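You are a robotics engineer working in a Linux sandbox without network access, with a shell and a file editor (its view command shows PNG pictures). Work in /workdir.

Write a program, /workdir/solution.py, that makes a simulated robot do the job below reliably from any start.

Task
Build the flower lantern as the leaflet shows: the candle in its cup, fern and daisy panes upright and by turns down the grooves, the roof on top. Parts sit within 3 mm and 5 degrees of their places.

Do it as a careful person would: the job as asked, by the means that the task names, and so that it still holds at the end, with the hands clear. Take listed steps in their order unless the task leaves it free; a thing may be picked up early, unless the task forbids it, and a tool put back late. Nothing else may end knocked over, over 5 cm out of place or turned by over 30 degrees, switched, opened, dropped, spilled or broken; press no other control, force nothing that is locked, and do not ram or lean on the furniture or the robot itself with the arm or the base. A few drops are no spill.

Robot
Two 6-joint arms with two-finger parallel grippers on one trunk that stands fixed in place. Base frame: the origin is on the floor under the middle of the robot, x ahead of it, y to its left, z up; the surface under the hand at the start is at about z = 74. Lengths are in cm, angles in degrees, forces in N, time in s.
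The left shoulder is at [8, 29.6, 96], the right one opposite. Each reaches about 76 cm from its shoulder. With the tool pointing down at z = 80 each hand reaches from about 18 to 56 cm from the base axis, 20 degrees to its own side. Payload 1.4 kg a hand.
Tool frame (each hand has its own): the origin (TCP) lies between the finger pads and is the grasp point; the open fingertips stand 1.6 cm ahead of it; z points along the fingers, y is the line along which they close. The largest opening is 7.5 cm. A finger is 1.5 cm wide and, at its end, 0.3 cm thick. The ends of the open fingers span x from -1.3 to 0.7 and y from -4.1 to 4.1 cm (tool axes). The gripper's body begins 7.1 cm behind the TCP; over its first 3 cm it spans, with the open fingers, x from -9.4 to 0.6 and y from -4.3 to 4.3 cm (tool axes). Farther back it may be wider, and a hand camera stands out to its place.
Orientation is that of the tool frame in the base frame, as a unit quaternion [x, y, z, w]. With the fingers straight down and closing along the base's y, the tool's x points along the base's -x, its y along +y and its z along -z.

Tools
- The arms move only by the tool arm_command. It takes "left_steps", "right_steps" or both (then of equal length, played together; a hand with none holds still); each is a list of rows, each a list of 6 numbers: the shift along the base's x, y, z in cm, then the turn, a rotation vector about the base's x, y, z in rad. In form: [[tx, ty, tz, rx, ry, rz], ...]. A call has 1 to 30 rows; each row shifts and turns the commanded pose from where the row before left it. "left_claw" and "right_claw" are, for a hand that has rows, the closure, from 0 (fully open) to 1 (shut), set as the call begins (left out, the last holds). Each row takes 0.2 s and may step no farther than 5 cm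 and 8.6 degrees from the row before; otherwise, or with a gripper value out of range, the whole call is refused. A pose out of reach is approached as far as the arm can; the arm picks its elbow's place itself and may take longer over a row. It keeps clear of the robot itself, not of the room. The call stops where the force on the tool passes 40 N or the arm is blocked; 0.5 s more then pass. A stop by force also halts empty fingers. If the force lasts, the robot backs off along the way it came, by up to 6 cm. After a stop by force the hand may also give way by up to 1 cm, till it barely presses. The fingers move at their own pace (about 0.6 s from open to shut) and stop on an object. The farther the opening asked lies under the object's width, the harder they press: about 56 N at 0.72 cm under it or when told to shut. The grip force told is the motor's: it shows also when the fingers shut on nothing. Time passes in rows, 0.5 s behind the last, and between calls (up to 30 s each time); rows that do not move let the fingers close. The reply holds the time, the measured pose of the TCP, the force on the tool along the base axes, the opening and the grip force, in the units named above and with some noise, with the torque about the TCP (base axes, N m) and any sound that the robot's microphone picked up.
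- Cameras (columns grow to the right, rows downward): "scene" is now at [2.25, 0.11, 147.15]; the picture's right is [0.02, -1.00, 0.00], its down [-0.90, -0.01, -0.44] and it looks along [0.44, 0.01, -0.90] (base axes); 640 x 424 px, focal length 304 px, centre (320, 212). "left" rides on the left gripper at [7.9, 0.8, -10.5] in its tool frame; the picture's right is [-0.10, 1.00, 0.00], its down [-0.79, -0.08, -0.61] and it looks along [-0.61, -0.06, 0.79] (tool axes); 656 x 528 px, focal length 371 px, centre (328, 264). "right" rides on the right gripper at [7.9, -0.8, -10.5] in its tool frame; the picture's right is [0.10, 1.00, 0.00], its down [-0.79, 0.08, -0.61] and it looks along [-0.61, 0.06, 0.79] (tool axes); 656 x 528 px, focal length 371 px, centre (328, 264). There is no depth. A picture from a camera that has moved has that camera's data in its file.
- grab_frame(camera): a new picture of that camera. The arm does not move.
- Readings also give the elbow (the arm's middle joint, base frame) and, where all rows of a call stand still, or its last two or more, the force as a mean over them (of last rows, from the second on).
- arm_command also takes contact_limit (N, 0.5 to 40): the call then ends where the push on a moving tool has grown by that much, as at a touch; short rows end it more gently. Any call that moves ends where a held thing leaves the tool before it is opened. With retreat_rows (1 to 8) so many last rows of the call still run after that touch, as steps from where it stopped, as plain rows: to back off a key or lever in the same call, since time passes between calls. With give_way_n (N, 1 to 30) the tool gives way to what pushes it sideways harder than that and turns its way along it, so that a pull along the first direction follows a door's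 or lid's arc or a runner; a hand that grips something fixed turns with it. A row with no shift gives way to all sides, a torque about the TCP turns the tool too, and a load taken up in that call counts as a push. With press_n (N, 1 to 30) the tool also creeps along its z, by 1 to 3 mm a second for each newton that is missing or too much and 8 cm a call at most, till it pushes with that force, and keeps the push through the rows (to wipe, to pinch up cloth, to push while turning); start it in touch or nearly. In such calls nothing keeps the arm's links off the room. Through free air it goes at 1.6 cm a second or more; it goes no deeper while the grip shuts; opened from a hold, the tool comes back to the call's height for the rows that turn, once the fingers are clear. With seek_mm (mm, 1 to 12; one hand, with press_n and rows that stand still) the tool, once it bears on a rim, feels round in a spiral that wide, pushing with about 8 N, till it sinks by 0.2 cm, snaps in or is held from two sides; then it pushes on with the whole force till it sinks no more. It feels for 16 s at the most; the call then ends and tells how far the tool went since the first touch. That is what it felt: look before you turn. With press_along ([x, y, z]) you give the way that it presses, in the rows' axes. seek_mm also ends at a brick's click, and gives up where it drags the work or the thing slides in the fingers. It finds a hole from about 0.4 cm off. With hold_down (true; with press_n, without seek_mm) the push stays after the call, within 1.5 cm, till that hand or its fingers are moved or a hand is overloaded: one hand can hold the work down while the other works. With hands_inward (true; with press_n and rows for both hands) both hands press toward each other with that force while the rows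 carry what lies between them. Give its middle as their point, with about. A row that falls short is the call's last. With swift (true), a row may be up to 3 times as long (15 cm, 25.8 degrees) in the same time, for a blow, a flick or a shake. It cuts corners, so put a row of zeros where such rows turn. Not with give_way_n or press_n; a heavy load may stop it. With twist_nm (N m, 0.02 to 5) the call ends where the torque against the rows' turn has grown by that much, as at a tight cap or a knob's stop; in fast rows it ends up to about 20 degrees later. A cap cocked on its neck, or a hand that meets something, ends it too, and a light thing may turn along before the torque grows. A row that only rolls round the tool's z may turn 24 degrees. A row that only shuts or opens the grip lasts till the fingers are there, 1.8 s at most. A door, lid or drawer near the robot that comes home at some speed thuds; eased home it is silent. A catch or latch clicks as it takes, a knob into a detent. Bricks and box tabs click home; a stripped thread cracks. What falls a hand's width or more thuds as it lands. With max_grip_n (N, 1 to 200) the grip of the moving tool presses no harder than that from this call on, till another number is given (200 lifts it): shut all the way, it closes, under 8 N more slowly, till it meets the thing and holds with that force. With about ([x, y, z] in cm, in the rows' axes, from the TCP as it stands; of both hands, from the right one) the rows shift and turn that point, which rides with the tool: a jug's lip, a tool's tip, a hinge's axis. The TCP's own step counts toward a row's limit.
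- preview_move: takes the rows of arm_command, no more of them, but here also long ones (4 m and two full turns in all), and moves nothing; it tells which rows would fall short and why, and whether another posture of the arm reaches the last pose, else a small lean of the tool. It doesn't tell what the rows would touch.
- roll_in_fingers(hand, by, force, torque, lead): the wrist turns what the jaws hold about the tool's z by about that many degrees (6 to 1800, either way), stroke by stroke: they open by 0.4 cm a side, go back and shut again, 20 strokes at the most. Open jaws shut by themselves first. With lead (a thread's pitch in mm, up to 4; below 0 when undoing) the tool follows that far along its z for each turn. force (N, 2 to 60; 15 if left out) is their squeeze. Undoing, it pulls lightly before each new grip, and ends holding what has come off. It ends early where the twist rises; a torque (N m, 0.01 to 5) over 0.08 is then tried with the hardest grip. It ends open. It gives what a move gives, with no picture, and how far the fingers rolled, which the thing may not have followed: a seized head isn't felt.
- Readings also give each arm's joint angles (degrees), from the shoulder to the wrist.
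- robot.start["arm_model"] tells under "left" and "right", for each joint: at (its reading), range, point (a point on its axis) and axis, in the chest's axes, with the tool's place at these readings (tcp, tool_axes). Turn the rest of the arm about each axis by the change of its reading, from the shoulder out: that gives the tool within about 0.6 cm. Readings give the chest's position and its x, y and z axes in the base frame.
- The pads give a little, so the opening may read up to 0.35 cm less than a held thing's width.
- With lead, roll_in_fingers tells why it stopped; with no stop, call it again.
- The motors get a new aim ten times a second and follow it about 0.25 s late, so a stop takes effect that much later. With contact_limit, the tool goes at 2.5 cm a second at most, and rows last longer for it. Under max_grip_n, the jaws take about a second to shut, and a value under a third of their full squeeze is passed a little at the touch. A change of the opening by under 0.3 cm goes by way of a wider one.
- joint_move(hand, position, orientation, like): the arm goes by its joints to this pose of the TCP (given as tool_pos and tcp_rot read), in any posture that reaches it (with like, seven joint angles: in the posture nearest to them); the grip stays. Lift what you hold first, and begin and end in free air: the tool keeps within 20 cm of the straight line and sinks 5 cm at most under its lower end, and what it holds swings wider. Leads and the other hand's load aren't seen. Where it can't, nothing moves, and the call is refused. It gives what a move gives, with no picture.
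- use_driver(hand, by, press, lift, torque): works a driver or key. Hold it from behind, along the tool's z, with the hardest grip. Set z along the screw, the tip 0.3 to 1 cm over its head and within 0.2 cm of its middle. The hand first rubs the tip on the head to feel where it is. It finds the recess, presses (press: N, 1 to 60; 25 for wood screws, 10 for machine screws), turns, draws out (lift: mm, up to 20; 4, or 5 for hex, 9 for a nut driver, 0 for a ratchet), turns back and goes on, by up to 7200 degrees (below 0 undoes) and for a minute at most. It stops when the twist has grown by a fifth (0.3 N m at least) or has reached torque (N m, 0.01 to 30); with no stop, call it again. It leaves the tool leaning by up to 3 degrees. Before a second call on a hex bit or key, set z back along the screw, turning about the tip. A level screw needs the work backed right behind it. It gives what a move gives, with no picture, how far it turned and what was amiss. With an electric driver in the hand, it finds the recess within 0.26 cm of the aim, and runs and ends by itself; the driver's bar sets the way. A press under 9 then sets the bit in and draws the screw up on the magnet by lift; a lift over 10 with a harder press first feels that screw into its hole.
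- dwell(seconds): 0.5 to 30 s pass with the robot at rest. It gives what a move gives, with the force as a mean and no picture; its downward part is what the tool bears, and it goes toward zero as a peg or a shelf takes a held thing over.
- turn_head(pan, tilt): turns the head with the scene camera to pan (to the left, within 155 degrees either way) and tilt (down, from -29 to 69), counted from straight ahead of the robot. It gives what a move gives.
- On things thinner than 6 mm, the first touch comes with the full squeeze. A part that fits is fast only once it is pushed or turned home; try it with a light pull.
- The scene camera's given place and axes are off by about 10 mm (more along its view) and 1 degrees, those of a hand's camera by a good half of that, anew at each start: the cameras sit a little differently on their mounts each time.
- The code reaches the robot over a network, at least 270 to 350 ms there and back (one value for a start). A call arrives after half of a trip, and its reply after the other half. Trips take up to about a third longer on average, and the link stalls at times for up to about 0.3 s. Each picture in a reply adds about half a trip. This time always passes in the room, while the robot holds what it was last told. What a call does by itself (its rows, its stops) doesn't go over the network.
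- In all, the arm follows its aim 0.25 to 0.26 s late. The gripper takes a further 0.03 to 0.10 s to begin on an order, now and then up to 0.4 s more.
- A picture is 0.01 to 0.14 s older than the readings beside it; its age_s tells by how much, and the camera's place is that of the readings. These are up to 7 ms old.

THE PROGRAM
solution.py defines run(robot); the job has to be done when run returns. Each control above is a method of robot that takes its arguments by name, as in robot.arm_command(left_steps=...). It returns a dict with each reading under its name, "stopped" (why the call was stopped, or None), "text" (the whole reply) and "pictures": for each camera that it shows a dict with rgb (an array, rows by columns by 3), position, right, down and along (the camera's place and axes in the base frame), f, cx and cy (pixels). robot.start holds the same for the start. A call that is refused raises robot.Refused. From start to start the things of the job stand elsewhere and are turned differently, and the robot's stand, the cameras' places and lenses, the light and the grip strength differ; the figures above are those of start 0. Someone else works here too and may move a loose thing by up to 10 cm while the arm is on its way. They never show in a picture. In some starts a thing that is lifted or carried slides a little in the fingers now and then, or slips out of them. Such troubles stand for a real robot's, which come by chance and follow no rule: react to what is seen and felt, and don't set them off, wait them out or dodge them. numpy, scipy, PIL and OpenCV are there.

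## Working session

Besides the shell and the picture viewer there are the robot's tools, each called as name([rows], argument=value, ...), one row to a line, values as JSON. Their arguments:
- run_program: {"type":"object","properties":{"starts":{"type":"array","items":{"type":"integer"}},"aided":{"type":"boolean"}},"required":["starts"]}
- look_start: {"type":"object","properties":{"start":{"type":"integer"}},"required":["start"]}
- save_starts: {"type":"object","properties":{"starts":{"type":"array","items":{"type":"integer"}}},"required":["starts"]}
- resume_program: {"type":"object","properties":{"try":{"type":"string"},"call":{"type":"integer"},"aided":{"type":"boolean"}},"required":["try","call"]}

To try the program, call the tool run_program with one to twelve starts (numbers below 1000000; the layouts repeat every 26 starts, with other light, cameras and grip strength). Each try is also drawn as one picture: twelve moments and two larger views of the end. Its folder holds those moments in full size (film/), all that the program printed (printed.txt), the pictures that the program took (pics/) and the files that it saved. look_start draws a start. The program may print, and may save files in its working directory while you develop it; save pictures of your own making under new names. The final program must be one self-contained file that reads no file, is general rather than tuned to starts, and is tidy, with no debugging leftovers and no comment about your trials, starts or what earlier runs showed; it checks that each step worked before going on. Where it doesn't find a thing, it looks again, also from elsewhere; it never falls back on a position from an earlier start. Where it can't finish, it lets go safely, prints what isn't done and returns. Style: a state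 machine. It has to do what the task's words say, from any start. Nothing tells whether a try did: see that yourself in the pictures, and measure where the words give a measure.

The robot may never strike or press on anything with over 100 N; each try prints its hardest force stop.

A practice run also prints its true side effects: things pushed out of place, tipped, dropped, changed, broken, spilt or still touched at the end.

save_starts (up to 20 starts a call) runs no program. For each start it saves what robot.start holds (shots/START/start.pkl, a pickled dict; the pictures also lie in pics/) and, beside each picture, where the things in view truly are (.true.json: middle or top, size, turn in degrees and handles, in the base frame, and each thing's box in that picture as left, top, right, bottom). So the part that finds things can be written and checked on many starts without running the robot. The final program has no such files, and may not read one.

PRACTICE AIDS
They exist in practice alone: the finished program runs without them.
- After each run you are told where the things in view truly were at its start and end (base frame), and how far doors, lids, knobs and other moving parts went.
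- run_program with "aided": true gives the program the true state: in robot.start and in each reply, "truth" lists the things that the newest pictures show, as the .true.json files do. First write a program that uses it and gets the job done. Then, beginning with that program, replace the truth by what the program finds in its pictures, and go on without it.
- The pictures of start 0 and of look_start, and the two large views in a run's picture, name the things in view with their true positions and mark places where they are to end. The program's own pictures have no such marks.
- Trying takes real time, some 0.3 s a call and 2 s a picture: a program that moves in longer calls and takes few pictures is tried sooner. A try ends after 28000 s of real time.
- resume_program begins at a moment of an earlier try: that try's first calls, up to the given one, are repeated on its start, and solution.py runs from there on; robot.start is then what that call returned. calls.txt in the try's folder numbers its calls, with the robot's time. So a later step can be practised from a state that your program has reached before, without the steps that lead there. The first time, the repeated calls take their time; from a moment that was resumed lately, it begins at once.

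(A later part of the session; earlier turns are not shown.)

run_program(starts=[11,15,5,2], aided=true)

```text
start 11: the program ran to its end; ended at 776 s after 272 calls; force stops 0; side effects: none; picture: runs/018_start11/film.png
truly, at the start (base frame, cm): lantern base middle [34.9, 8.9, 79.6], turned -93.0 degrees; battery candle middle [22.5, 7.0, 77.2], turned 109.0 degrees; fern pane middle [21.3, 30.1, 79.6], turned -51.0 degrees; daisy pane middle [26.5, 24.0, 79.6], turned -51.0 degrees; fern pane middle [31.3, 27.9, 79.6], turned -51.0 degrees; daisy pane middle [26.3, 34.1, 79.6], turned -51.0 degrees; fern pane middle [31.0, 37.8, 79.6], turned -51.0 degrees; daisy pane middle [36.0, 31.6, 79.6], turned -51.0 degrees; lantern roof middle [26.1, -13.4, 76.7], turned -100.0 degrees; letter a block middle [33.0, 51.0, 75.2], turned -87.0 degrees; letter k block middle [26.0, 51.0, 75.2], turned -85.0 degrees; letter s block middle [33.5, 57.5, 75.2], turned -95.0 degrees; daisy block middle [40.6, 55.5, 75.2], turned -88.0 degrees; pane stand middle [28.7, 30.9, 75.2], turned -51.0 degrees; leaflet middle [54.9, 7.1, 87.3], turned -89.0 degrees; type chase middle [35.0, 72.0, 74.7], turned -90.0 degrees
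truly, at the end (base frame, cm): lantern base middle [34.9, 9.0, 79.6], turned -93.0 degrees; fern pane middle [29.2, 9.4, 80.4], turned -93.0 degrees; daisy pane middle [32.3, 14.1, 80.4], turned 27.0 degrees; fern pane middle [37.9, 13.8, 80.4], turned -33.0 degrees; lantern roof middle [35.0, 9.0, 87.3], turned -33.0 degrees; white blotter middle [22.6, -67.5, 75.3], turned -90.0 degrees; felt pad middle [30.8, -67.5, 75.4], turned -90.0 degrees; corrugated card middle [14.4, -67.5, 75.4], turned -90.0 degrees; pane stand middle [28.7, 30.9, 75.2], turned -52.0 degrees; top board middle [39.0, -67.5, 75.8], turned -90.0 degrees
The grip on the candle missed.
The grip on the candle missed.
The grip on the candle missed.
The lantern is built.

start 15: the program ran to its end; ended at 402 s after 111 calls; force stops 0; side effects: none; picture: runs/018_start15/film.png
truly, at the start (base frame, cm): lantern base middle [35.3, -7.2, 79.6], turned -83.0 degrees; battery candle middle [20.5, -28.4, 77.2], turned 144.0 degrees; fern pane middle [21.6, 17.8, 79.6], turned -74.0 degrees; daisy pane middle [24.0, 10.1, 79.6], turned -74.0 degrees; fern pane middle [30.0, 11.8, 79.6], turned -74.0 degrees; daisy pane middle [27.9, 19.5, 79.6], turned -74.0 degrees; fern pane middle [33.6, 21.1, 79.6], turned -74.0 degrees; daisy pane middle [35.7, 13.4, 79.6], turned -74.0 degrees; lantern roof middle [34.9, -34.3, 76.7], turned 179.0 degrees; pane stand middle [28.8, 15.6, 75.2], turned -74.0 degrees; letter a block middle [33.0, 36.0, 75.2], turned -87.0 degrees; letter k block middle [26.0, 36.0, 75.2], turned -85.0 degrees; leaflet middle [54.7, -7.0, 87.3], turned -90.0 degrees; daisy block middle [40.6, 40.5, 75.2], turned -88.0 degrees; letter s block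 middle [33.5, 42.5, 75.2], turned -95.0 degrees; locking wedge middle [26.0, 42.5, 75.0], turned -90.0 degrees
truly, at the end (base frame, cm): lantern base middle [35.3, -7.2, 79.6], turned -83.0 degrees; battery candle middle [26.3, -22.8, 75.9], turned -170.0 degrees; fern pane middle [21.6, 17.8, 79.6], turned -74.0 degrees; daisy pane middle [24.0, 10.1, 79.6], turned -74.0 degrees; fern pane middle [30.0, 11.8, 79.6], turned -74.0 degrees; daisy pane middle [27.9, 19.5, 79.6], turned -74.0 degrees; fern pane middle [33.6, 21.1, 79.6], turned -74.0 degrees; daisy pane middle [35.7, 13.4, 79.6], turned -74.0 degrees; lantern roof middle [34.9, -34.3, 76.7], turned 179.0 degrees; locking wedge middle [26.0, 42.5, 75.0], turned -90.0 degrees; letter s block middle [33.5, 42.5, 75.2], turned -95.0 degrees; type chase middle [35.0, 57.0, 74.7], turned -90.0 degrees; letter k block middle [26.0, 36.0, 75.2], turned -85.0 degrees; letter a block middle [33.0, 36.0, 75.2], turned -87.0 degrees; daisy block middle [40.6, 40.5, 75.2], turned -88.0 degrees; leaflet middle [54.7, 57.0, 87.3], turned -90.0 degrees
The candle is not where it was.
The candle is nowhere to be seen.
The candle is nowhere to be seen.
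Not done, as the candle is nowhere to be seen. Not in place: candle, fern pane, daisy pane, daisy pane, fern pane, fern pane, daisy pane, ro

start 5: the program ran to its end; ended at 701 s after 263 calls; force stops 0; side effects: none; picture: runs/018_start5/film.png
truly, at the start (base frame, cm): lantern base middle [35.3, -10.6, 79.6], turned -174.0 degrees; battery candle middle [32.8, -25.7, 77.2], turned -21.0 degrees; fern pane middle [31.6, 15.0, 79.6], turned -92.0 degrees; daisy pane middle [31.6, 7.0, 79.6], turned -92.0 degrees; fern pane middle [37.8, 6.8, 79.6], turned -92.0 degrees; daisy pane middle [38.1, 14.8, 79.6], turned -92.0 degrees; fern pane middle [44.0, 14.6, 79.6], turned -92.0 degrees; daisy pane middle [43.7, 6.6, 79.6], turned -92.0 degrees; lantern roof middle [33.9, -37.4, 76.7], turned 0.0 degrees; locking wedge middle [31.0, 37.5, 75.0], turned -90.0 degrees; letter s block middle [38.5, 37.5, 75.2], turned -95.0 degrees; letter k block middle [31.0, 31.0, 75.2], turned -85.0 degrees; type chase middle [40.0, 52.0, 74.7], turned -90.0 degrees; letter a block middle [38.0, 31.0, 75.2], turned -87.0 degrees; daisy block middle [45.6, 35.5, 75.2], turned -88.0 degrees; leaflet middle [59.7, 52.0, 87.3], turned -90.0 degrees
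truly, at the end (base frame, cm): lantern base middle [34.6, -2.1, 79.6], turned -175.0 degrees; battery candle middle [34.6, -2.2, 78.6], turned -21.0 degrees; fern pane middle [29.5, 0.4, 80.4], turned -115.0 degrees; fern pane middle [35.0, -7.8, 80.4], turned -176.0 degrees; daisy pane middle [34.2, 3.6, 80.4], turned 5.0 degrees; fern pane middle [39.3, 1.2, 80.4], turned -55.0 degrees; daisy pane middle [29.9, -5.3, 80.4], turned -55.0 degrees; lantern roof middle [34.5, -2.1, 87.3], turned 65.0 degrees; locking wedge middle [31.0, 37.5, 75.0], turned -90.0 degrees; type chase middle [40.0, 52.0, 74.7], turned -90.0 degrees; letter s block middle [38.5, 37.5, 75.2], turned -95.0 degrees; letter k block middle [31.0, 31.0, 75.2], turned -85.0 degrees; leaflet middle [59.7, 52.0, 87.3], turned -90.0 degrees
The roof has slipped out of the fingers.
The roof is not where it was.
The roof is not where it was.
The lantern is built.

start 2: the program ran to its end; ended at 1571 s after 599 calls; force stops 0; side effects: none; picture: runs/018_start2/film.png
truly, at the start (base frame, cm): lantern base middle [43.0, 2.9, 79.6], turned -85.0 degrees; battery candle middle [29.5, -8.1, 77.2], turned 93.0 degrees; fern pane middle [35.5, 25.0, 79.6], turned -72.0 degrees; daisy pane middle [38.3, 17.5, 79.6], turned -72.0 degrees; fern pane middle [44.2, 19.5, 79.6], turned -72.0 degrees; daisy pane middle [41.7, 27.0, 79.6], turned -72.0 degrees; fern pane middle [47.3, 28.9, 79.6], turned -72.0 degrees; daisy pane middle [49.8, 21.3, 79.6], turned -72.0 degrees; lantern roof middle [40.5, -21.5, 76.7], turned -76.0 degrees; pane stand middle [42.8, 23.2, 75.2], turned -72.0 degrees; letter k block middle [36.0, 46.0, 75.2], turned -85.0 degrees; letter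 a block middle [43.0, 46.0, 75.2], turned -87.0 degrees; letter s block middle [43.5, 52.5, 75.2], turned -95.0 degrees; leaflet middle [64.7, 3.0, 87.3], turned -90.0 degrees; daisy block middle [50.6, 50.5, 75.2], turned -88.0 degrees
truly, at the end (base frame, cm): lantern base middle [39.0, 4.9, 79.6], turned -95.0 degrees; battery candle middle [39.0, 4.9, 78.6], turned 31.0 degrees; fern pane middle [35.6, 0.2, 80.4], turned -35.0 degrees; daisy pane middle [42.3, 9.6, 80.4], turned -35.0 degrees; fern pane middle [44.7, 4.4, 80.4], turned -95.0 degrees; daisy pane middle [33.3, 5.4, 80.4], turned -95.0 degrees; fern pane middle [36.6, 10.1, 80.4], turned 26.0 degrees; daisy pane middle [41.5, -0.3, 80.4], turned 25.0 degrees; lantern roof middle [38.9, 5.0, 87.3], turned -35.0 degrees; letter a block middle [43.0, 46.0, 75.2], turned -87.0 degrees; corrugated card middle [24.4, -72.5, 75.4], turned -90.0 degrees; white blotter middle [32.6, -72.5, 75.3], turned -90.0 degrees; daisy block middle [50.6, 50.5, 75.2], turned -88.0 degrees; felt pad middle [40.8, -72.5, 75.4], turned -90.0 degrees; type chase middle [45.0, 67.0, 74.7], turned -90.0 degrees; top board middle [49.0, -72.5, 75.8], turned -90.0 degrees
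The candle does not go in.
The candle does not go in.
The lantern is built.
```

```bash
cd /workdir && ls && ls src dev runs | head -120 && wc -l src/*
```

```text
dev
pics
runs
shots
solution.py
src
start0
dev:
__pycache__
build.py
devlog.py
ed.py
kin.py
kin0.py
lib.py
m1.py
m10.py
m11.py
m12.py
m13.py
m14.py
m15.py
m16.py
m17.py
m18.py
m19.py
m2.py
m20.py
m21.py
m22.py
m23.py
m3.py
m4.py
m5.py
m6.py
m7.py
m8.py
m9.py
mk.sh
ovl.py
show.py
src_old
t1.py
t2.py
t3.py
t4.py
t4r.py
t5.py
t6.py
t7.py
tl.py
v0.py
xlib.py

runs:
002_start1
004_start1
005_start1
006_start1
007_start1
007_start2
008_start1
008_start2
008_start3
008_start4
009_start16
009_start3
010_start3
010_start7
011_start0
011_start1
011_start10
011_start11
011_start12
011_start2
011_start4
011_start5
011_start6
011_start7
011_start8
011_start9
012_start1
012_start4
012_start9
013_start4
013_start9
014_start4
015_start4
016_start4
016_start9
017_start15
018_start11
018_start15
018_start2
018_start5

src:
p1_geometry.py
p2_shapes.py
p3_vision.py
p4_arm.py
p5_scene.py
p6_plan.py
p7_job.py
  144 src/p1_geometry.py
  245 src/p2_shapes.py
  241 src/p3_vision.py
  237 src/p4_arm.py
  142 src/p5_scene.py
  228 src/p6_plan.py
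  400 src/p7_job.py
 1637 total
```

```bash
cd /workdir && cat src/p1_geometry.py src/p2_shapes.py
```

```text
"""Builds the flower lantern: the candle, three fern panes, three daisy panes, the roof.

The hand cameras find the parts by fitting their shapes to the edges in a picture. Every
fit also refines the joint offsets of the arm that carries the camera. Lengths are in cm,
angles in degrees; a pose is a 4 x 4 matrix and a twist is [shift, rotation vector in rad].
"""
import itertools
import math
from dataclasses import dataclass, replace
from functools import cache, cached_property

import cv2
import numpy as np
from scipy.spatial.transform import Rotation

cv2.setNumThreads(1)


# ------------------------------------------------------------------------------- poses

def frame(rotation, place):
    pose = np.eye(4)
    pose[:3, :3], pose[:3, 3] = rotation, place
    return pose


def shift(x=0.0, y=0.0, z=0.0):
    pose = np.eye(4)
    pose[:3, 3] = x, y, z
    return pose


def turn(axis, degrees):
    i, j = {"x": (1, 2), "y": (2, 0), "z": (0, 1)}[axis]
    c, s = math.cos(math.radians(degrees)), math.sin(math.radians(degrees))
    pose = np.eye(4)
    pose[i, i], pose[i, j], pose[j, i], pose[j, j] = c, -s, s, c
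    return pose


def inverse(pose):
    return frame(pose[:3, :3].T, -pose[:3, :3].T @ pose[:3, 3])


def carry(pose, points):
    return np.asarray(points, float) @ pose[:3, :3].T + pose[:3, 3]


def from_twist(twist):
    return frame(cv2.Rodrigues(np.array(twist[3:], float))[0], twist[:3])


def to_twist(pose):
    return np.r_[pose[:3, 3], Rotation.from_matrix(pose[:3, :3]).as_rotvec()]


def row_between(start, goal):
    """The shift, and the turn about the base's axes, that lead from one pose to another."""
    return np.r_[goal[:3, 3] - start[:3, 3], to_twist(goal @ inverse(start))[3:]]


def after_row(pose, row):
    return frame(from_twist(row)[:3, :3] @ pose[:3, :3], pose[:3, 3] + row[:3])


def near(pose, other, within, degrees):
    row = row_between(pose, other)
    return np.linalg.norm(row[:3]) < within and np.linalg.norm(row[3:]) < math.radians(degrees)


def blend(start, goal, share):
    return start @ from_twist(share * to_twist(inverse(start) @ goal))


def spread(shifts, angles):
    """Covariance of a twist with these standard deviations, in cm and degrees."""
    return np.diag(np.r_[np.ones(3) * shifts, np.radians(np.ones(3) * angles)] ** 2 + 1e-10)


def seen_from(pose, covariance):
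    """The covariance of a twist about the frame at this pose, in the frame around it."""
    rotation = pose[:3, :3]
    lever = np.cross(pose[:3, 3], rotation.T).T
    adjoint = np.block([[rotation, lever], [np.zeros((3, 3)), rotation]])
    return adjoint @ covariance @ adjoint.T


def heading_of(vector):
    return math.degrees(math.atan2(vector[1], vector[0]))


def lean_of(pose):
    return math.degrees(math.acos(np.clip(pose[2, 2], -1, 1)))


def wrap(degrees, period=360.0):
    return (degrees + period / 2) % period - period / 2


def tool_at(place, heading, tilt):
    """A tool whose fingers lean by tilt toward the heading, with its camera behind them."""
    return shift(*place) @ turn("z", heading) @ turn("y", 180 - tilt)


# -------------------------------------------------------------------------- kinematics

SIDE = {"left": 1.0, "right": -1.0}
SHOULDER = {hand: np.array([6, 30 * side, 96]) for hand, side in SIDE.items()}
LOWEST = np.array([-148.0, -88, 29, -88, 2, -118])
HIGHEST = np.array([173.0, 118, 175, 88, 178, 118])
UPPER_ARM, FOREARM = 26.4, math.hypot(24.5, 6.0)
FOREARM_KINK = math.degrees(math.atan2(6.0, 24.5))


def forward(hand, q):
    side = SIDE[hand]
    return (shift(*SHOULDER[hand]) @ turn("z", -side * q[0]) @ shift(x=2) @ turn("y", q[1])
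            @ shift(z=UPPER_ARM) @ turn("y", q[2] - 90) @ shift(24.5, 0, 6) @ turn("y", q[3] - 90)
            @ shift(z=-7.4) @ turn("x", side * (q[4] - 90)) @ turn("z", side * q[5])
            @ shift(-4.4, 0, -16.62) @ turn("y", 180))


def joints_for(hand, tool):
    """The joint angles for a tool pose; beyond the arm's length the elbow comes out straight."""
    side = SIDE[hand]
    wrist = carry(tool, [-4.4, 0, -16.62]) - SHOULDER[hand]
    azimuth = heading_of(wrist)
    x, _, z = (turn("z", -azimuth) @ tool)[:3, :3].T
    pitch, sideways = math.atan2(-z[0], -z[2]), math.asin(np.clip(z[1], -1, 1))
    out = math.hypot(wrist[0], wrist[1]) + 7.4 * math.sin(pitch) - 2
    up = wrist[2] + 7.4 * math.cos(pitch)
    span = math.hypot(out, up)

    def corner(a, b, opposite):
        return math.degrees(math.acos(max(-1, min(1, (a * a + b * b - opposite ** 2) / (2 * a * b)))))

    shoulder = math.degrees(math.atan2(out, up)) - corner(UPPER_ARM, span, FOREARM)
    elbow = 180 - corner(UPPER_ARM, FOREARM, span) + FOREARM_KINK
    unrolled = np.array([-math.cos(pitch), 0, math.sin(pitch)])
    roll = math.degrees(math.atan2(x @ np.cross(z, unrolled), x @ unrolled))
    return np.array([-side * azimuth, shoulder, elbow, 180 + math.degrees(pitch) - shoulder - elbow,
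                     90 + side * math.degrees(sideways), -side * roll])


# ------------------------------------------------------------------------------ shapes

TABLE_HEIGHT = 74.0
PLATE, POST_TOP, POST_CIRCLE, POST_RADIUS = 1.4, 11.3, 6.625, 0.936
PANE_WIDTH, PANE_THICKNESS, PANE_HEIGHT = 5.6, 0.4, 10.0
CANDLE_RADIUS, CANDLE_HEIGHT = 1.9, 4.5
KNOB_RADIUS, ROOF_SEAT = 1.25, 10.6
POCKET_DEPTH = 1.8
TABLE, DARK, BROWN, GOLD, PINE, FERN, DAISY, COPPER, WAX, EITHER_PANE = range(10)
UP = np.array([0, 0, 1.0])

# A pane's frame has its origin in the middle of its foot, x along its width and z up.
GROOVES = [turn("z", 60 * k - 60) @ shift(0, POST_CIRCLE * math.sqrt(0.75), PLATE) for k in range(6)]
POCKETS = [shift(x, y, 0.6) for y in (-6.2, 0, 6.2) for x in (-4, 4)]
HALF_TURNS = [turn("z", 0), turn("z", 180)]
SIXTH_TURNS = [turn("z", 60 * k) for k in range(6)]


def ring(corners, radius, z):
    angles = 2 * np.pi * np.arange(corners) / corners
    return np.c_[radius * np.cos(angles), radius * np.sin(angles), np.full(corners, z)]


def rectangle(low, high, z):
    return np.array([[low[0], low[1], z], [high[0], low[1], z], [high[0], high[1], z], [low[0], high[1], z]])


class Shape:
    """Points on a thing's edges, coloured points on its faces, and the solids that hide them."""

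    def __init__(self):
        self.edges = np.zeros((0, 4, 3))      # point, step to the next, the two faces' normals
        self.sharp = np.zeros(0, bool)        # shows also where it is not an outline
        self.patches = np.zeros((0, 2, 3))    # point, normal
        self.colours = np.zeros(0, int)
        self.solids = []                      # convex bodies as planes [normal, -offset]

    def edge(self, a, b, first, second, spacing=0.7, sharp=True):
        a, b = np.array(a, float), np.array(b, float)
        count = max(1, round(np.linalg.norm(b - a) / spacing))
        step = (b - a) / count
        rows = [[a + (k + 0.5) * step, step, first, second] for k in range(count)]
        self.edges = np.concatenate([self.edges, rows])
        self.sharp = np.r_[self.sharp, [sharp] * count]

    def paint(self, points, normal, colour):
        self.patches = np.concatenate([self.patches, [[point, normal] for point in points]])
        self.colours = np.r_[self.colours, [colour] * len(points)]

    def block(self, low, high, colour=None, spacing=0.7, smooth=False, rims="low high"):
        """A convex body between two level polygons."""
        after = np.roll(low, -1, 0)
        normals = np.cross(after - low, high - low)
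        normals /= np.linalg.norm(normals, axis=1)[:, None]
        for i, normal in enumerate(normals):
            j = (i + 1) % len(low)
            self.edge(low[i], high[i], normal, normals[i - 1], spacing, not smooth)
            if "low" in rims:
                self.edge(low[i], low[j], normal, -UP, spacing)
            if "high" in rims:
                self.edge(high[i], high[j], normal, UP, spacing)
            if colour is not None:
                self.paint(self.grid(low[i], low[j], high[i], high[j]), normal, colour)
        walls = np.c_[normals, -(normals * low).sum(1)]
        self.solids.append(np.vstack([walls, [0, 0, 1, -high[0, 2]], [0, 0, -1, low[0, 2]]]))

    @staticmethod
    def grid(a, b, c, d, spacing=2.0):
        across, along = (max(1, round(np.linalg.norm(side) / spacing)) for side in (b - a, c - a))
        return [(a + (b - a) * u) * (1 - v) + (c + (d - c) * u) * v
                for u in (np.arange(across) + 0.5) / across for v in (np.arange(along) + 0.5) / along]

    def surround(self, radius):
        """Adds the bare table around a thing that stands on it."""
        self.paint(ring(18, radius, 0), UP, TABLE)
        return self

    def add(self, other, pose=np.eye(4), edges=True):
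        def placed(rows):
            rows = rows @ pose[:3, :3].T
            rows[:, 0] += pose[:3, 3]
            return rows

        if edges:
            self.edges, self.sharp = np.concatenate([self.edges, placed(other.edges)]), np.r_[self.sharp, other.sharp]
        self.patches = np.concatenate([self.patches, placed(other.patches)])
        self.colours = np.r_[self.colours, other.colours]
        return self.hide_behind(other, pose)

    def hide_behind(self, other, pose):
        back = inverse(pose)
        self.solids += [planes @ back for planes in other.solids]
        return self


@cache
def post_shape():
    post, top = Shape(), ring(12, POST_RADIUS, POST_TOP)
    post.block(ring(12, POST_RADIUS, PLATE), top, BROWN, smooth=True, rims="")
    post.paint([[0.2, 0, POST_TOP]], UP, BROWN)
    for i in (0, 1, 2, 5, 6, 9, 10, 11):
        post.edge(top[i], top[(i + 1) % 12], UP, turn("z", 30 * i + 15)[:3, 0], 0.25)
    for angle in (120, 240):
        groove = turn("z", angle)
        corners = carry(groove, rectangle([0.398, -0.267], [0.864, 0.267], POST_TOP))
        for i in (0, 2, 3):
            post.edge(corners[i], corners[(i + 1) % 4], UP, UP, 0.25)
        for lip in corners[1:3]:
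            post.edge(lip, [*lip[:2], PLATE], groove[:3, 0], groove[:3, 0], 1.0)
    return post


@cache
def base_shape():
    base = Shape()
    base.block(ring(6, 8.3, 0), ring(6, 8.3, PLATE), spacing=0.5)
    base.paint([*ring(6, 1.0, PLATE), *ring(12, 3.6, PLATE), *ring(18, 5.2, PLATE)], UP, DARK)
    base.paint(ring(24, 2.21, 2.2), UP, GOLD)
    for radius in (2.03, 2.39):
        rim = ring(24, radius, 2.2)
        for a, b in zip(rim, np.roll(rim, -1, 0)):
            base.edge(a, b, UP, UP)
    for k in range(6):
        base.add(post_shape(), turn("z", 60 * k) @ shift(x=POST_CIRCLE))
    return base


@cache
def pane_shape(kind=None, slack=0.0):
    """A pane; with slack, the room that it may take up as it leans in its pocket."""
    pane, half = Shape(), np.array([PANE_WIDTH, PANE_THICKNESS]) / 2
    wide = half + [0, slack]
    pane.block(rectangle(-half, half, 0), rectangle(-wide, wide, PANE_HEIGHT), spacing=0.35)
    if kind is not None:
        for side in (-1, 1):
            y = side * wide[1]
            pane.paint([[x, y, z] for x in (-1.8, 0, 1.8) for z in (2.5, 4.5, 6.5, 8.5)], [0, side, 0], kind)
    return pane


@cache
def held_pane_shape():
    """A pane as its own hand's camera sees it, edge on. The lines across it tell if it has slid."""
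    pane, x, y = Shape().add(pane_shape()), PANE_WIDTH / 2, PANE_THICKNESS / 4
    lines = [(-x, 0, [-1, 0, 0]), (-x, PANE_HEIGHT, UP), (0.44 - x, PANE_HEIGHT, UP), (x, PANE_HEIGHT, UP)]
    for along, z, normal in 3 * lines + 2 * lines[::3]:
        pane.edge([along, -y, z], [along, y, z], normal, normal, y)
    return pane


@cache
def rack_shape():
    rack = Shape()

    def box(low, high, bottom, top):
        rack.block(rectangle(low, high, bottom), rectangle(low, high, top), spacing=0.9)

    box([-7.6, -7.4], [7.6, 7.4], 0, 0.55)
    for row in (-6.2, 0, 6.2):
        for near in (row - 1.08, row + 0.3):
            box([-7.6, near], [7.6, near + 0.78], 0.55, 2.38)
            rack.paint([[x, near + 0.4, 2.38] for x in range(-6, 7, 2)], UP, PINE)
        for start, end in ((-7.6, -6.96), (-1.05, 1.05), (6.96, 7.6)):
            box([start, row - 0.3], [end, row + 0.3], 0.55, 2.38)
    rack.paint([[x, y, 0.55] for x in range(-6, 7, 2) for y in (-4, -2.2, 2.2, 4)], UP, PINE)
    return rack


@cache
def candle_shape():
    candle = Shape()
    candle.block(ring(24, CANDLE_RADIUS, 0.1), ring(24, CANDLE_RADIUS, CANDLE_HEIGHT), WAX, 0.4, smooth=True)
    candle.paint(ring(12, 1.3, CANDLE_HEIGHT), UP, WAX)
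    return candle


@cache
def roof_shape():
    roof, eaves = Shape(), ring(6, 8.33, 1.3)
    roof.block(ring(6, 8.33, 0), eaves, spacing=0.5, rims="low")
    roof.block(eaves, ring(6, 2.31, 2.8), COPPER, smooth=True, rims="")
    for k in range(6):
        outward = turn("z", 60 * k + 30)[:3, 0]
        roof.edge(eaves[k], eaves[(k + 1) % 6], outward, 0.28 * outward + 0.96 * UP, 0.5)
    roof.block(ring(24, KNOB_RADIUS, 3.83), ring(24, KNOB_RADIUS, 5.3), GOLD, 0.4, smooth=True)
    roof.paint(ring(8, 0.6, 5.3), UP, GOLD)
    return roof


@cache
def body_shape():
    """The robot's own platform, its mast and its shoulders."""
    body = Shape()
    body.block(rectangle([-30, -45], [16.5, 45], 81), rectangle([-30, -45], [16.5, 45], 87.3), spacing=99)
    for x, y, radius, top in ((0, 0, 9, 150), (7, 30, 5.5, 101), (7, -30, 5.5, 101)):
        body.block(ring(8, radius, 87) + [x, y, 0], ring(8, radius, top) + [x, y, 0], spacing=99)
    return body


@cache
def finger_shape(hand, opening):
    """The outlines of both fingers as the hand's camera sees them, in the tool frame."""
    fingers, facing = Shape(), [1, 0, -1]
    for side in (-1, 1):
        root = 2.39 if side == SIDE[hand] else 2.55
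        lines = [[(0.6, 0.32, 1.3), (0.587, 0.708, -0.8), 0.2],
                 [(0.582, 0.94, -1.5), (0.561, 2.185, -4.4), 0.2],
                 [(0.557, root, -5.1), (0.55, root + 0.01, -5.9), 0.12],
                 [(0.603, 0.04, 1.567), (0.603, 0.2, 1.567), 0.05],
                 [(-1.415, -0.015, 0.6), (-4.5, 0.19, -2.8), 0.25]]
        if side != SIDE[hand]:
            lines.append([(0.55, 0.3, -6.046), (0.55, 2.2, -6.046), 0.2])
        for a, b, spacing in lines:
            a, b = ([x, side * (opening / 2 + y), z] for x, y, z in (a, b))
            fingers.edge(a, b, facing, facing, spacing)
    return fingers


def finger_pieces(opening):
    """Corners of convex pieces that together cover the fingers and their rail."""
    sections = [(1.6, -0.8, 0.33), (0.6, -1.45, 0.46), (-1.0, -2.9, 0.76), (-4.8, -6.4, 2.45), (-6.2, -9.4, 2.6)]
    pieces = [[[x, side * (opening / 2 + y), z] for z, back, thick in pair for x in (back, 0.62) for y in (0, thick)]
              for side in (-1, 1) for pair in zip(sections, sections[1:])]
    return pieces + [[[x, y, z] for x in (-4.5, 0.62) for y in (-6.4, 6.4) for z in (-6.0, -10.0)]]


@cache
def hand_points(opening):
    """Points on the outside of the fingers, the gripper's body and the camera."""
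    boxes = [((-9.4, 0.6), (-5.0, 5.0), (-12.0, -7.1)), ((6.0, 11.0), (-3.0, 3.0), (-14.0, -9.0))]
    pieces = finger_pieces(opening)[:-1] + [[[x, y, z] for x in a for y in b for z in c] for a, b, c in boxes]
    points = []
    for corners in np.array(pieces):
        for i, j in ((i, i | bit) for i in range(8) for bit in (1, 2, 4) if not i & bit):
            points += list(np.linspace(corners[i], corners[j], 2 + int(np.linalg.norm(corners[i] - corners[j]) / 0.8)))
    return np.unique(np.round(points, 2), axis=0)


def clearance(points, solids):
    """About how far the points stay off the solids."""
    planes = np.vstack(solids)
    starts = np.cumsum([0] + [len(solid) for solid in solids[:-1]])
    return np.maximum.reduceat(points @ planes[:, :3].T + planes[:, 3], starts, axis=1).min()
```

```bash
cd /workdir && cat src/p3_vision.py
```

```text
# ------------------------------------------------------------------------------ vision

RANDOM = np.random.default_rng(0)

# Ranges of log red/blue, of log green over both, and of log brightness, with the table as the gauge.
TABLE_TRAITS = (-0.34, 0.03, 0.0)
COLOURS = {
    TABLE: [(-0.55, -0.15), (-0.02, 0.08), (-0.9, 0.4)],
    DARK: [(-0.07, 0.13), (-0.03, 0.03), (-1.1, -0.15)],
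    BROWN: [(0.15, 0.9), (-0.06, 0.025), (-1.9, -0.35)],
    GOLD: [(0.6, 2.4), (0.13, 0.5), (-1.3, 0.4)],
    PINE: [(0.3, 0.78), (0.015, 0.11), (-0.6, 0.45)],
    FERN: [(0.05, 0.55), (0.125, 0.45), (-1.7, 0.3)],
    DAISY: [(0.1, 0.75), (-0.45, -0.075), (-1.4, 0.3)],
    COPPER: [(0.25, 0.92), (-0.035, 0.06), (-0.55, 0.3)],
    WAX: [(-0.01, 0.27), (0.005, 0.06), (-0.4, 0.9)],
}


def hidden(eye, points, solids):
    """Which of the points lie behind one of the solids."""
    if not solids or not len(points):
        return np.zeros(len(points), bool)
    planes = np.vstack(solids)
    starts = np.cumsum([0] + [len(solid) for solid in solids[:-1]])
    rate = (points - eye) @ planes[:, :3].T + 1e-12
    along = -(planes[:, :3] @ eye + planes[:, 3] + 0.04) / rate
    enters = np.maximum.reduceat(np.where(rate < 0, along, 0), starts, axis=1)
    leaves = np.minimum.reduceat(np.where(rate > 0, along, 1), starts, axis=1)
    return (np.maximum(enters, 0) < np.minimum(leaves, 1)).any(1)


def balanced(colours):
    """Weights for coloured points that give a colour with few points a fair say."""
    weights = np.bincount(colours)[colours] ** -0.5
    return weights / weights.sum()


class Fit:
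    """A shape's pose in the camera frame, and how well the picture bears it out."""

    def __init__(self, pose, information=np.zeros((6, 6)), support=0.0, count=0, tint=0.0):
        self.pose, self.information = pose, information
        self.support, self.count, self.tint = support, count, tint


class View:
    """One picture of a hand's camera."""

    def __init__(self, picture, mount):
        self.mount = mount
        self.rgb = np.ascontiguousarray(picture["rgb"], np.uint8)
        self.image = cv2.GaussianBlur(self.rgb.astype(np.float32), (0, 0), 0.6)
        self.focal, self.centre = picture["f"], np.array([picture["cx"], picture["cy"]]) - 0.5
        self.size = np.array(self.rgb.shape[1::-1])
        self.covered = np.zeros(self.rgb.shape[:2], np.uint8)

    def project(self, points):
        return self.focal * points[..., :2] / np.maximum(points[..., 2:], 0.5) + self.centre

    def cover(self, pieces):
        """Marks what these convex pieces of the hand hide."""
        for corners in pieces:
            outline = cv2.convexHull(self.project(carry(inverse(self.mount), corners)).round().astype(np.int32))
            cv2.fillConvexPoly(self.covered, outline, 1)
            cv2.polylines(self.covered, [outline], True, 1, 7)

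    def shows(self, points):
        pixels = self.project(points)
        inside = (points[:, 2] > 2) & (pixels > 3).all(1) & (pixels < self.size - 4).all(1)
        columns, rows = pixels[inside].astype(int).T
        x, y, z = carry(self.mount, points[inside]).T
        before_fingers, between_fingers = x > 0.9, (abs(y) < 0.14) & (abs(z) < 3)
        inside[inside] = before_fingers | between_fingers | (self.covered[rows, columns] == 0)
        return inside

    def visible_edges(self, shape, pose):
        """Edge points in sight, in the shape's frame, and their normals in the picture."""
        eye, (points, steps, first, second) = inverse(pose)[:3, 3], shape.edges.transpose(1, 0, 2)
        a, b = (((eye - points) * normal).sum(1) > 0 for normal in (first, second))
        keep = ((a != b) | (shape.sharp & a & b)) & self.shows(carry(pose, points))
        keep[keep] = ~hidden(eye, points[keep], shape.solids)
        points, steps = points[keep], steps[keep]
        run = self.project(carry(pose, points + steps / 2)) - self.project(carry(pose, points - steps / 2))
        length = np.linalg.norm(run, axis=1)
        keep = length > 0.8
        return points[keep], run[keep][:, ::-1] * [1, -1] / length[keep, None]

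    def visible_patches(self, shape, pose, anywhere=False):
        eye, (points, normals) = inverse(pose)[:3, 3], shape.patches.transpose(1, 0, 2)
        rays = (eye - points) / np.linalg.norm(eye - points, axis=1)[:, None]
        keep = ((rays * normals).sum(1) > 0.15) & (anywhere or self.shows(carry(pose, points)))
        keep[keep] = ~hidden(eye, points[keep], shape.solids)
        return points[keep], shape.colours[keep]

    def nearest_edges(self, pixels, normals, window):
        """How far along each normal the best edge lies, and a weight for it from 0 to 1."""
        reach = math.ceil(2.5 * window) + 1
        steps = np.arange(-reach, reach + 0.1, 0.5)
        profile = 0
        for aside in (-1, 0, 1):
            line = (pixels + aside * normals[:, ::-1] * [1, -1])[:, None] + steps[:, None] * normals[:, None]
            profile += cv2.remap(self.image, line.astype(np.float32), None, cv2.INTER_CUBIC,
                                 borderMode=cv2.BORDER_REPLICATE)
        slope = np.linalg.norm(profile[:, 2:] - profile[:, :-2], axis=2) / 3
        before, here, after = slope[:, :-2], slope[:, 1:-1], slope[:, 2:]
        peak = (here > before) & (here >= after)
        offsets = steps[2:-2] + peak * 0.25 * (before - after) / np.minimum(before - 2 * here + after, -1e-6)
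        weights = peak * here ** 2 / (here ** 2 + 100) * np.exp(-0.5 * (offsets / window) ** 2)
        best = np.arange(len(pixels)), weights.argmax(1)
        return offsets[best], weights[best]

    def sensitivity(self, pose, points, normals):
        """How many pixels each point moves along its normal for a twist of the shape."""
        placed = carry(pose, points)
        slant = (normals * placed[:, :2]).sum(1) / placed[:, 2]
        pull = (np.c_[normals, -slant] * self.focal / placed[:, 2:]) @ pose[:3, :3]
        return np.c_[pull, np.cross(points, pull)]

    def refine(self, shape, prior, covariance, start=None, windows=(3, 3, 2, 2, 1.5, 1, 1, 0.8, 0.8)):
        """Pulls the shape onto the edges near it."""
        pose, belief = prior if start is None else start, np.linalg.inv(covariance)
        for window in windows:
            points, normals = self.visible_edges(shape, pose)
            if len(points) < 8:
                return Fit(prior)
            offsets, weights = self.nearest_edges(self.project(carry(pose, points)), normals, window)
            slopes = self.sensitivity(pose, points, normals)
            weighted = slopes.T * weights / window ** 2
            information = weighted @ slopes
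            astray = to_twist(inverse(prior) @ pose)
            pose = pose @ from_twist(np.linalg.solve(information + belief, weighted @ offsets - belief @ astray))
        return Fit(pose, information, weights.mean(), len(points), self.tint(shape, pose))

    @cached_property
    def edge_distances(self):
        """For eight directions, each pixel's distance from an edge whose normal points that way."""
        dx, dy = (cv2.Sobel(self.image, cv2.CV_32F, *order) for order in ((1, 0), (0, 1)))
        strongest = (dx * dx + dy * dy).argmax(2)[..., None]
        dx, dy = (np.take_along_axis(d, strongest, 2)[..., 0] for d in (dx, dy))
        edges = (cv2.Canny(dx.astype(np.int16), dy.astype(np.int16), 30, 60, L2gradient=True) > 0) & (self.covered == 0)
        angles = np.degrees(np.arctan2(dy, dx))
        return np.array([cv2.distanceTransform(np.uint8(~(edges & (abs(wrap(angles - 22.5 * k, 180)) < 20))),
                                               cv2.DIST_L2, 3).clip(0, 999) for k in range(8)])

    @cached_property
    def colour_maps(self):
        """For each colour, how well each pixel matches it, from 0 to 1."""
        red, green, blue = np.log(cv2.GaussianBlur(self.image, (0, 0), 1.0) + 12).transpose(2, 0, 1)
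        traits = np.array([red - blue, green - (red + blue) / 2, (red + green + blue) / 3])
        table = (blue - red > 0.12) & (blue > 4.2) & (self.covered == 0)
        cast = np.median(traits[:, table], axis=1) - TABLE_TRAITS if table.sum() > 5000 else np.array([0, 0, 5.0])
        traits -= cast.astype(np.float32)[:, None, None]
        maps = [np.exp(-0.5 * sum(((trait - trait.clip(*limits)) / softness) ** 2
                                  for trait, softness, limits in zip(traits, (0.05, 0.015, 0.12), ranges)).clip(0, 30))
                for ranges in COLOURS.values()]
        maps = np.array(maps + [np.maximum(maps[FERN], maps[DAISY])])
        maps[:, self.covered > 0] = 0.3
        return maps

    def tint(self, shape, pose):
        """How well the picture's colours bear out the shape's; 0 where none of it is in sight."""
        patches, colours = self.visible_patches(shape, pose)
        if not (colours != TABLE).any():
            return 0.0
        values = self.look_up(self.colour_maps, colours, pose, np.zeros((1, 6)), patches, 0)
        return float(values[0] @ balanced(colours))

    def colours_at(self, points):
        """How well each colour matches at these points of the camera frame, a row for each colour."""
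        columns, rows = self.project(points).round().astype(int).T
        return self.colour_maps[:, rows, columns]

    def look_up(self, maps, layers, pose, twists, points, outside):
        """Values of the maps under the points, a row for each twist of the pose."""
        rotations = Rotation.from_rotvec(twists[:, 3:]).as_matrix().transpose(0, 2, 1)
        pixels = self.project(carry(pose, points @ rotations + twists[:, None, :3])) + 0.5
        inside = np.clip(pixels, 0, self.size - 1).astype(int)
        values = maps[layers, inside[..., 1], inside[..., 0]]
        return np.where((abs(pixels - inside) < 2).all(2), values, outside)

    def align(self, shape, prior, covariance, rounds=14, tries=160):
        """A random search for the pose, for when the prior is too vague to refine."""
        root, belief = np.linalg.cholesky(covariance), np.linalg.inv(covariance)
        mean, scatter = np.zeros(6), root
        for _ in range(rounds):
            pose = prior @ from_twist(mean)
            points, normals = self.visible_edges(shape, pose)
            if len(points) < 8:
                break
            chosen = RANDOM.permutation(len(points))[:160]
            points, normals = points[chosen], normals[chosen]
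            blur = np.median(np.linalg.norm(self.sensitivity(pose, points, normals) @ scatter, axis=1))
            twists = mean + RANDOM.standard_normal((tries, 6)) @ scatter.T
            layers = np.round(np.arctan2(normals[:, 1], normals[:, 0]) * 8 / np.pi).astype(int) % 8
            distances = self.look_up(self.edge_distances, layers, prior, twists, points, 99)
            scores = (1 / (1 + (distances / max(1.2, 0.3 * blur)) ** 2)).mean(1)
            patches, colours = self.visible_patches(shape, pose)
            if len(patches):
                scores += self.look_up(self.colour_maps, colours, prior, twists, patches, 0.3) @ balanced(colours)
            scores -= 0.004 * (twists @ belief * twists).sum(1)
            best = twists[np.argsort(-scores)[:tries // 8]]
            moved = best - mean
            mean = best.mean(0)
            scatter = np.linalg.cholesky(0.75 * moved.T @ moved / len(best) + 0.25 * scatter @ scatter.T)
        return prior @ from_twist(mean)

    def locate(self, shape, prior, covariance, tries=2):
        """The best fit near the prior."""
        points, normals = self.visible_edges(shape, prior)
        fits = [self.refine(shape, prior, covariance)]
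        if len(points):
            blur = np.linalg.norm(self.sensitivity(prior, points, normals) @ np.linalg.cholesky(covariance), axis=1)
            for attempt in range(tries):
                if fits[-1].support < 0.78 or (attempt == 0 and np.median(blur) > 6):
                    fits.append(self.refine(shape, prior, covariance, self.align(shape, prior, covariance)))
        return max(fits, key=lambda fit: fit.support + 0.5 * fit.tint)

    def candidates(self, shape, table, yaws, count):
        """Places on the table, as (x, y, yaw), where the colours best fit the shape."""
        nudges = np.array([[x, y, 0] for x in np.arange(-4.5, 4.6, 1.5) for y in np.arange(-4.5, 4.6, 1.5)])
        found = []
        for x in np.arange(16, 72, 10.5):
            for y in np.arange(-52.5, 53, 10.5):
                middle = carry(table, [x, y, 3])
                if middle[2] < 5 or (abs(self.project(middle) - self.centre) > self.centre + 70).any():
                    continue
                for yaw in yaws:
                    pose = table @ shift(x, y) @ turn("z", yaw)
                    patches, colours = self.visible_patches(shape, pose, anywhere=True)
                    twists = np.c_[carry(turn("z", -yaw), nudges), 0 * nudges]
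                    scores = self.look_up(self.colour_maps, colours, pose, twists, patches, 0.25) @ balanced(colours)
                    found.append((scores.max(), *(nudges[scores.argmax(), :2] + [x, y]), yaw))
        best = []
        for _, x, y, yaw in sorted(found, reverse=True):
            if len(best) < count and all(math.hypot(x - a, y - b) > 4 or abs(wrap(yaw - c, 12 * len(yaws))) > 15
                                         for a, b, c in best):
                best.append((x, y, yaw))
        return best
```

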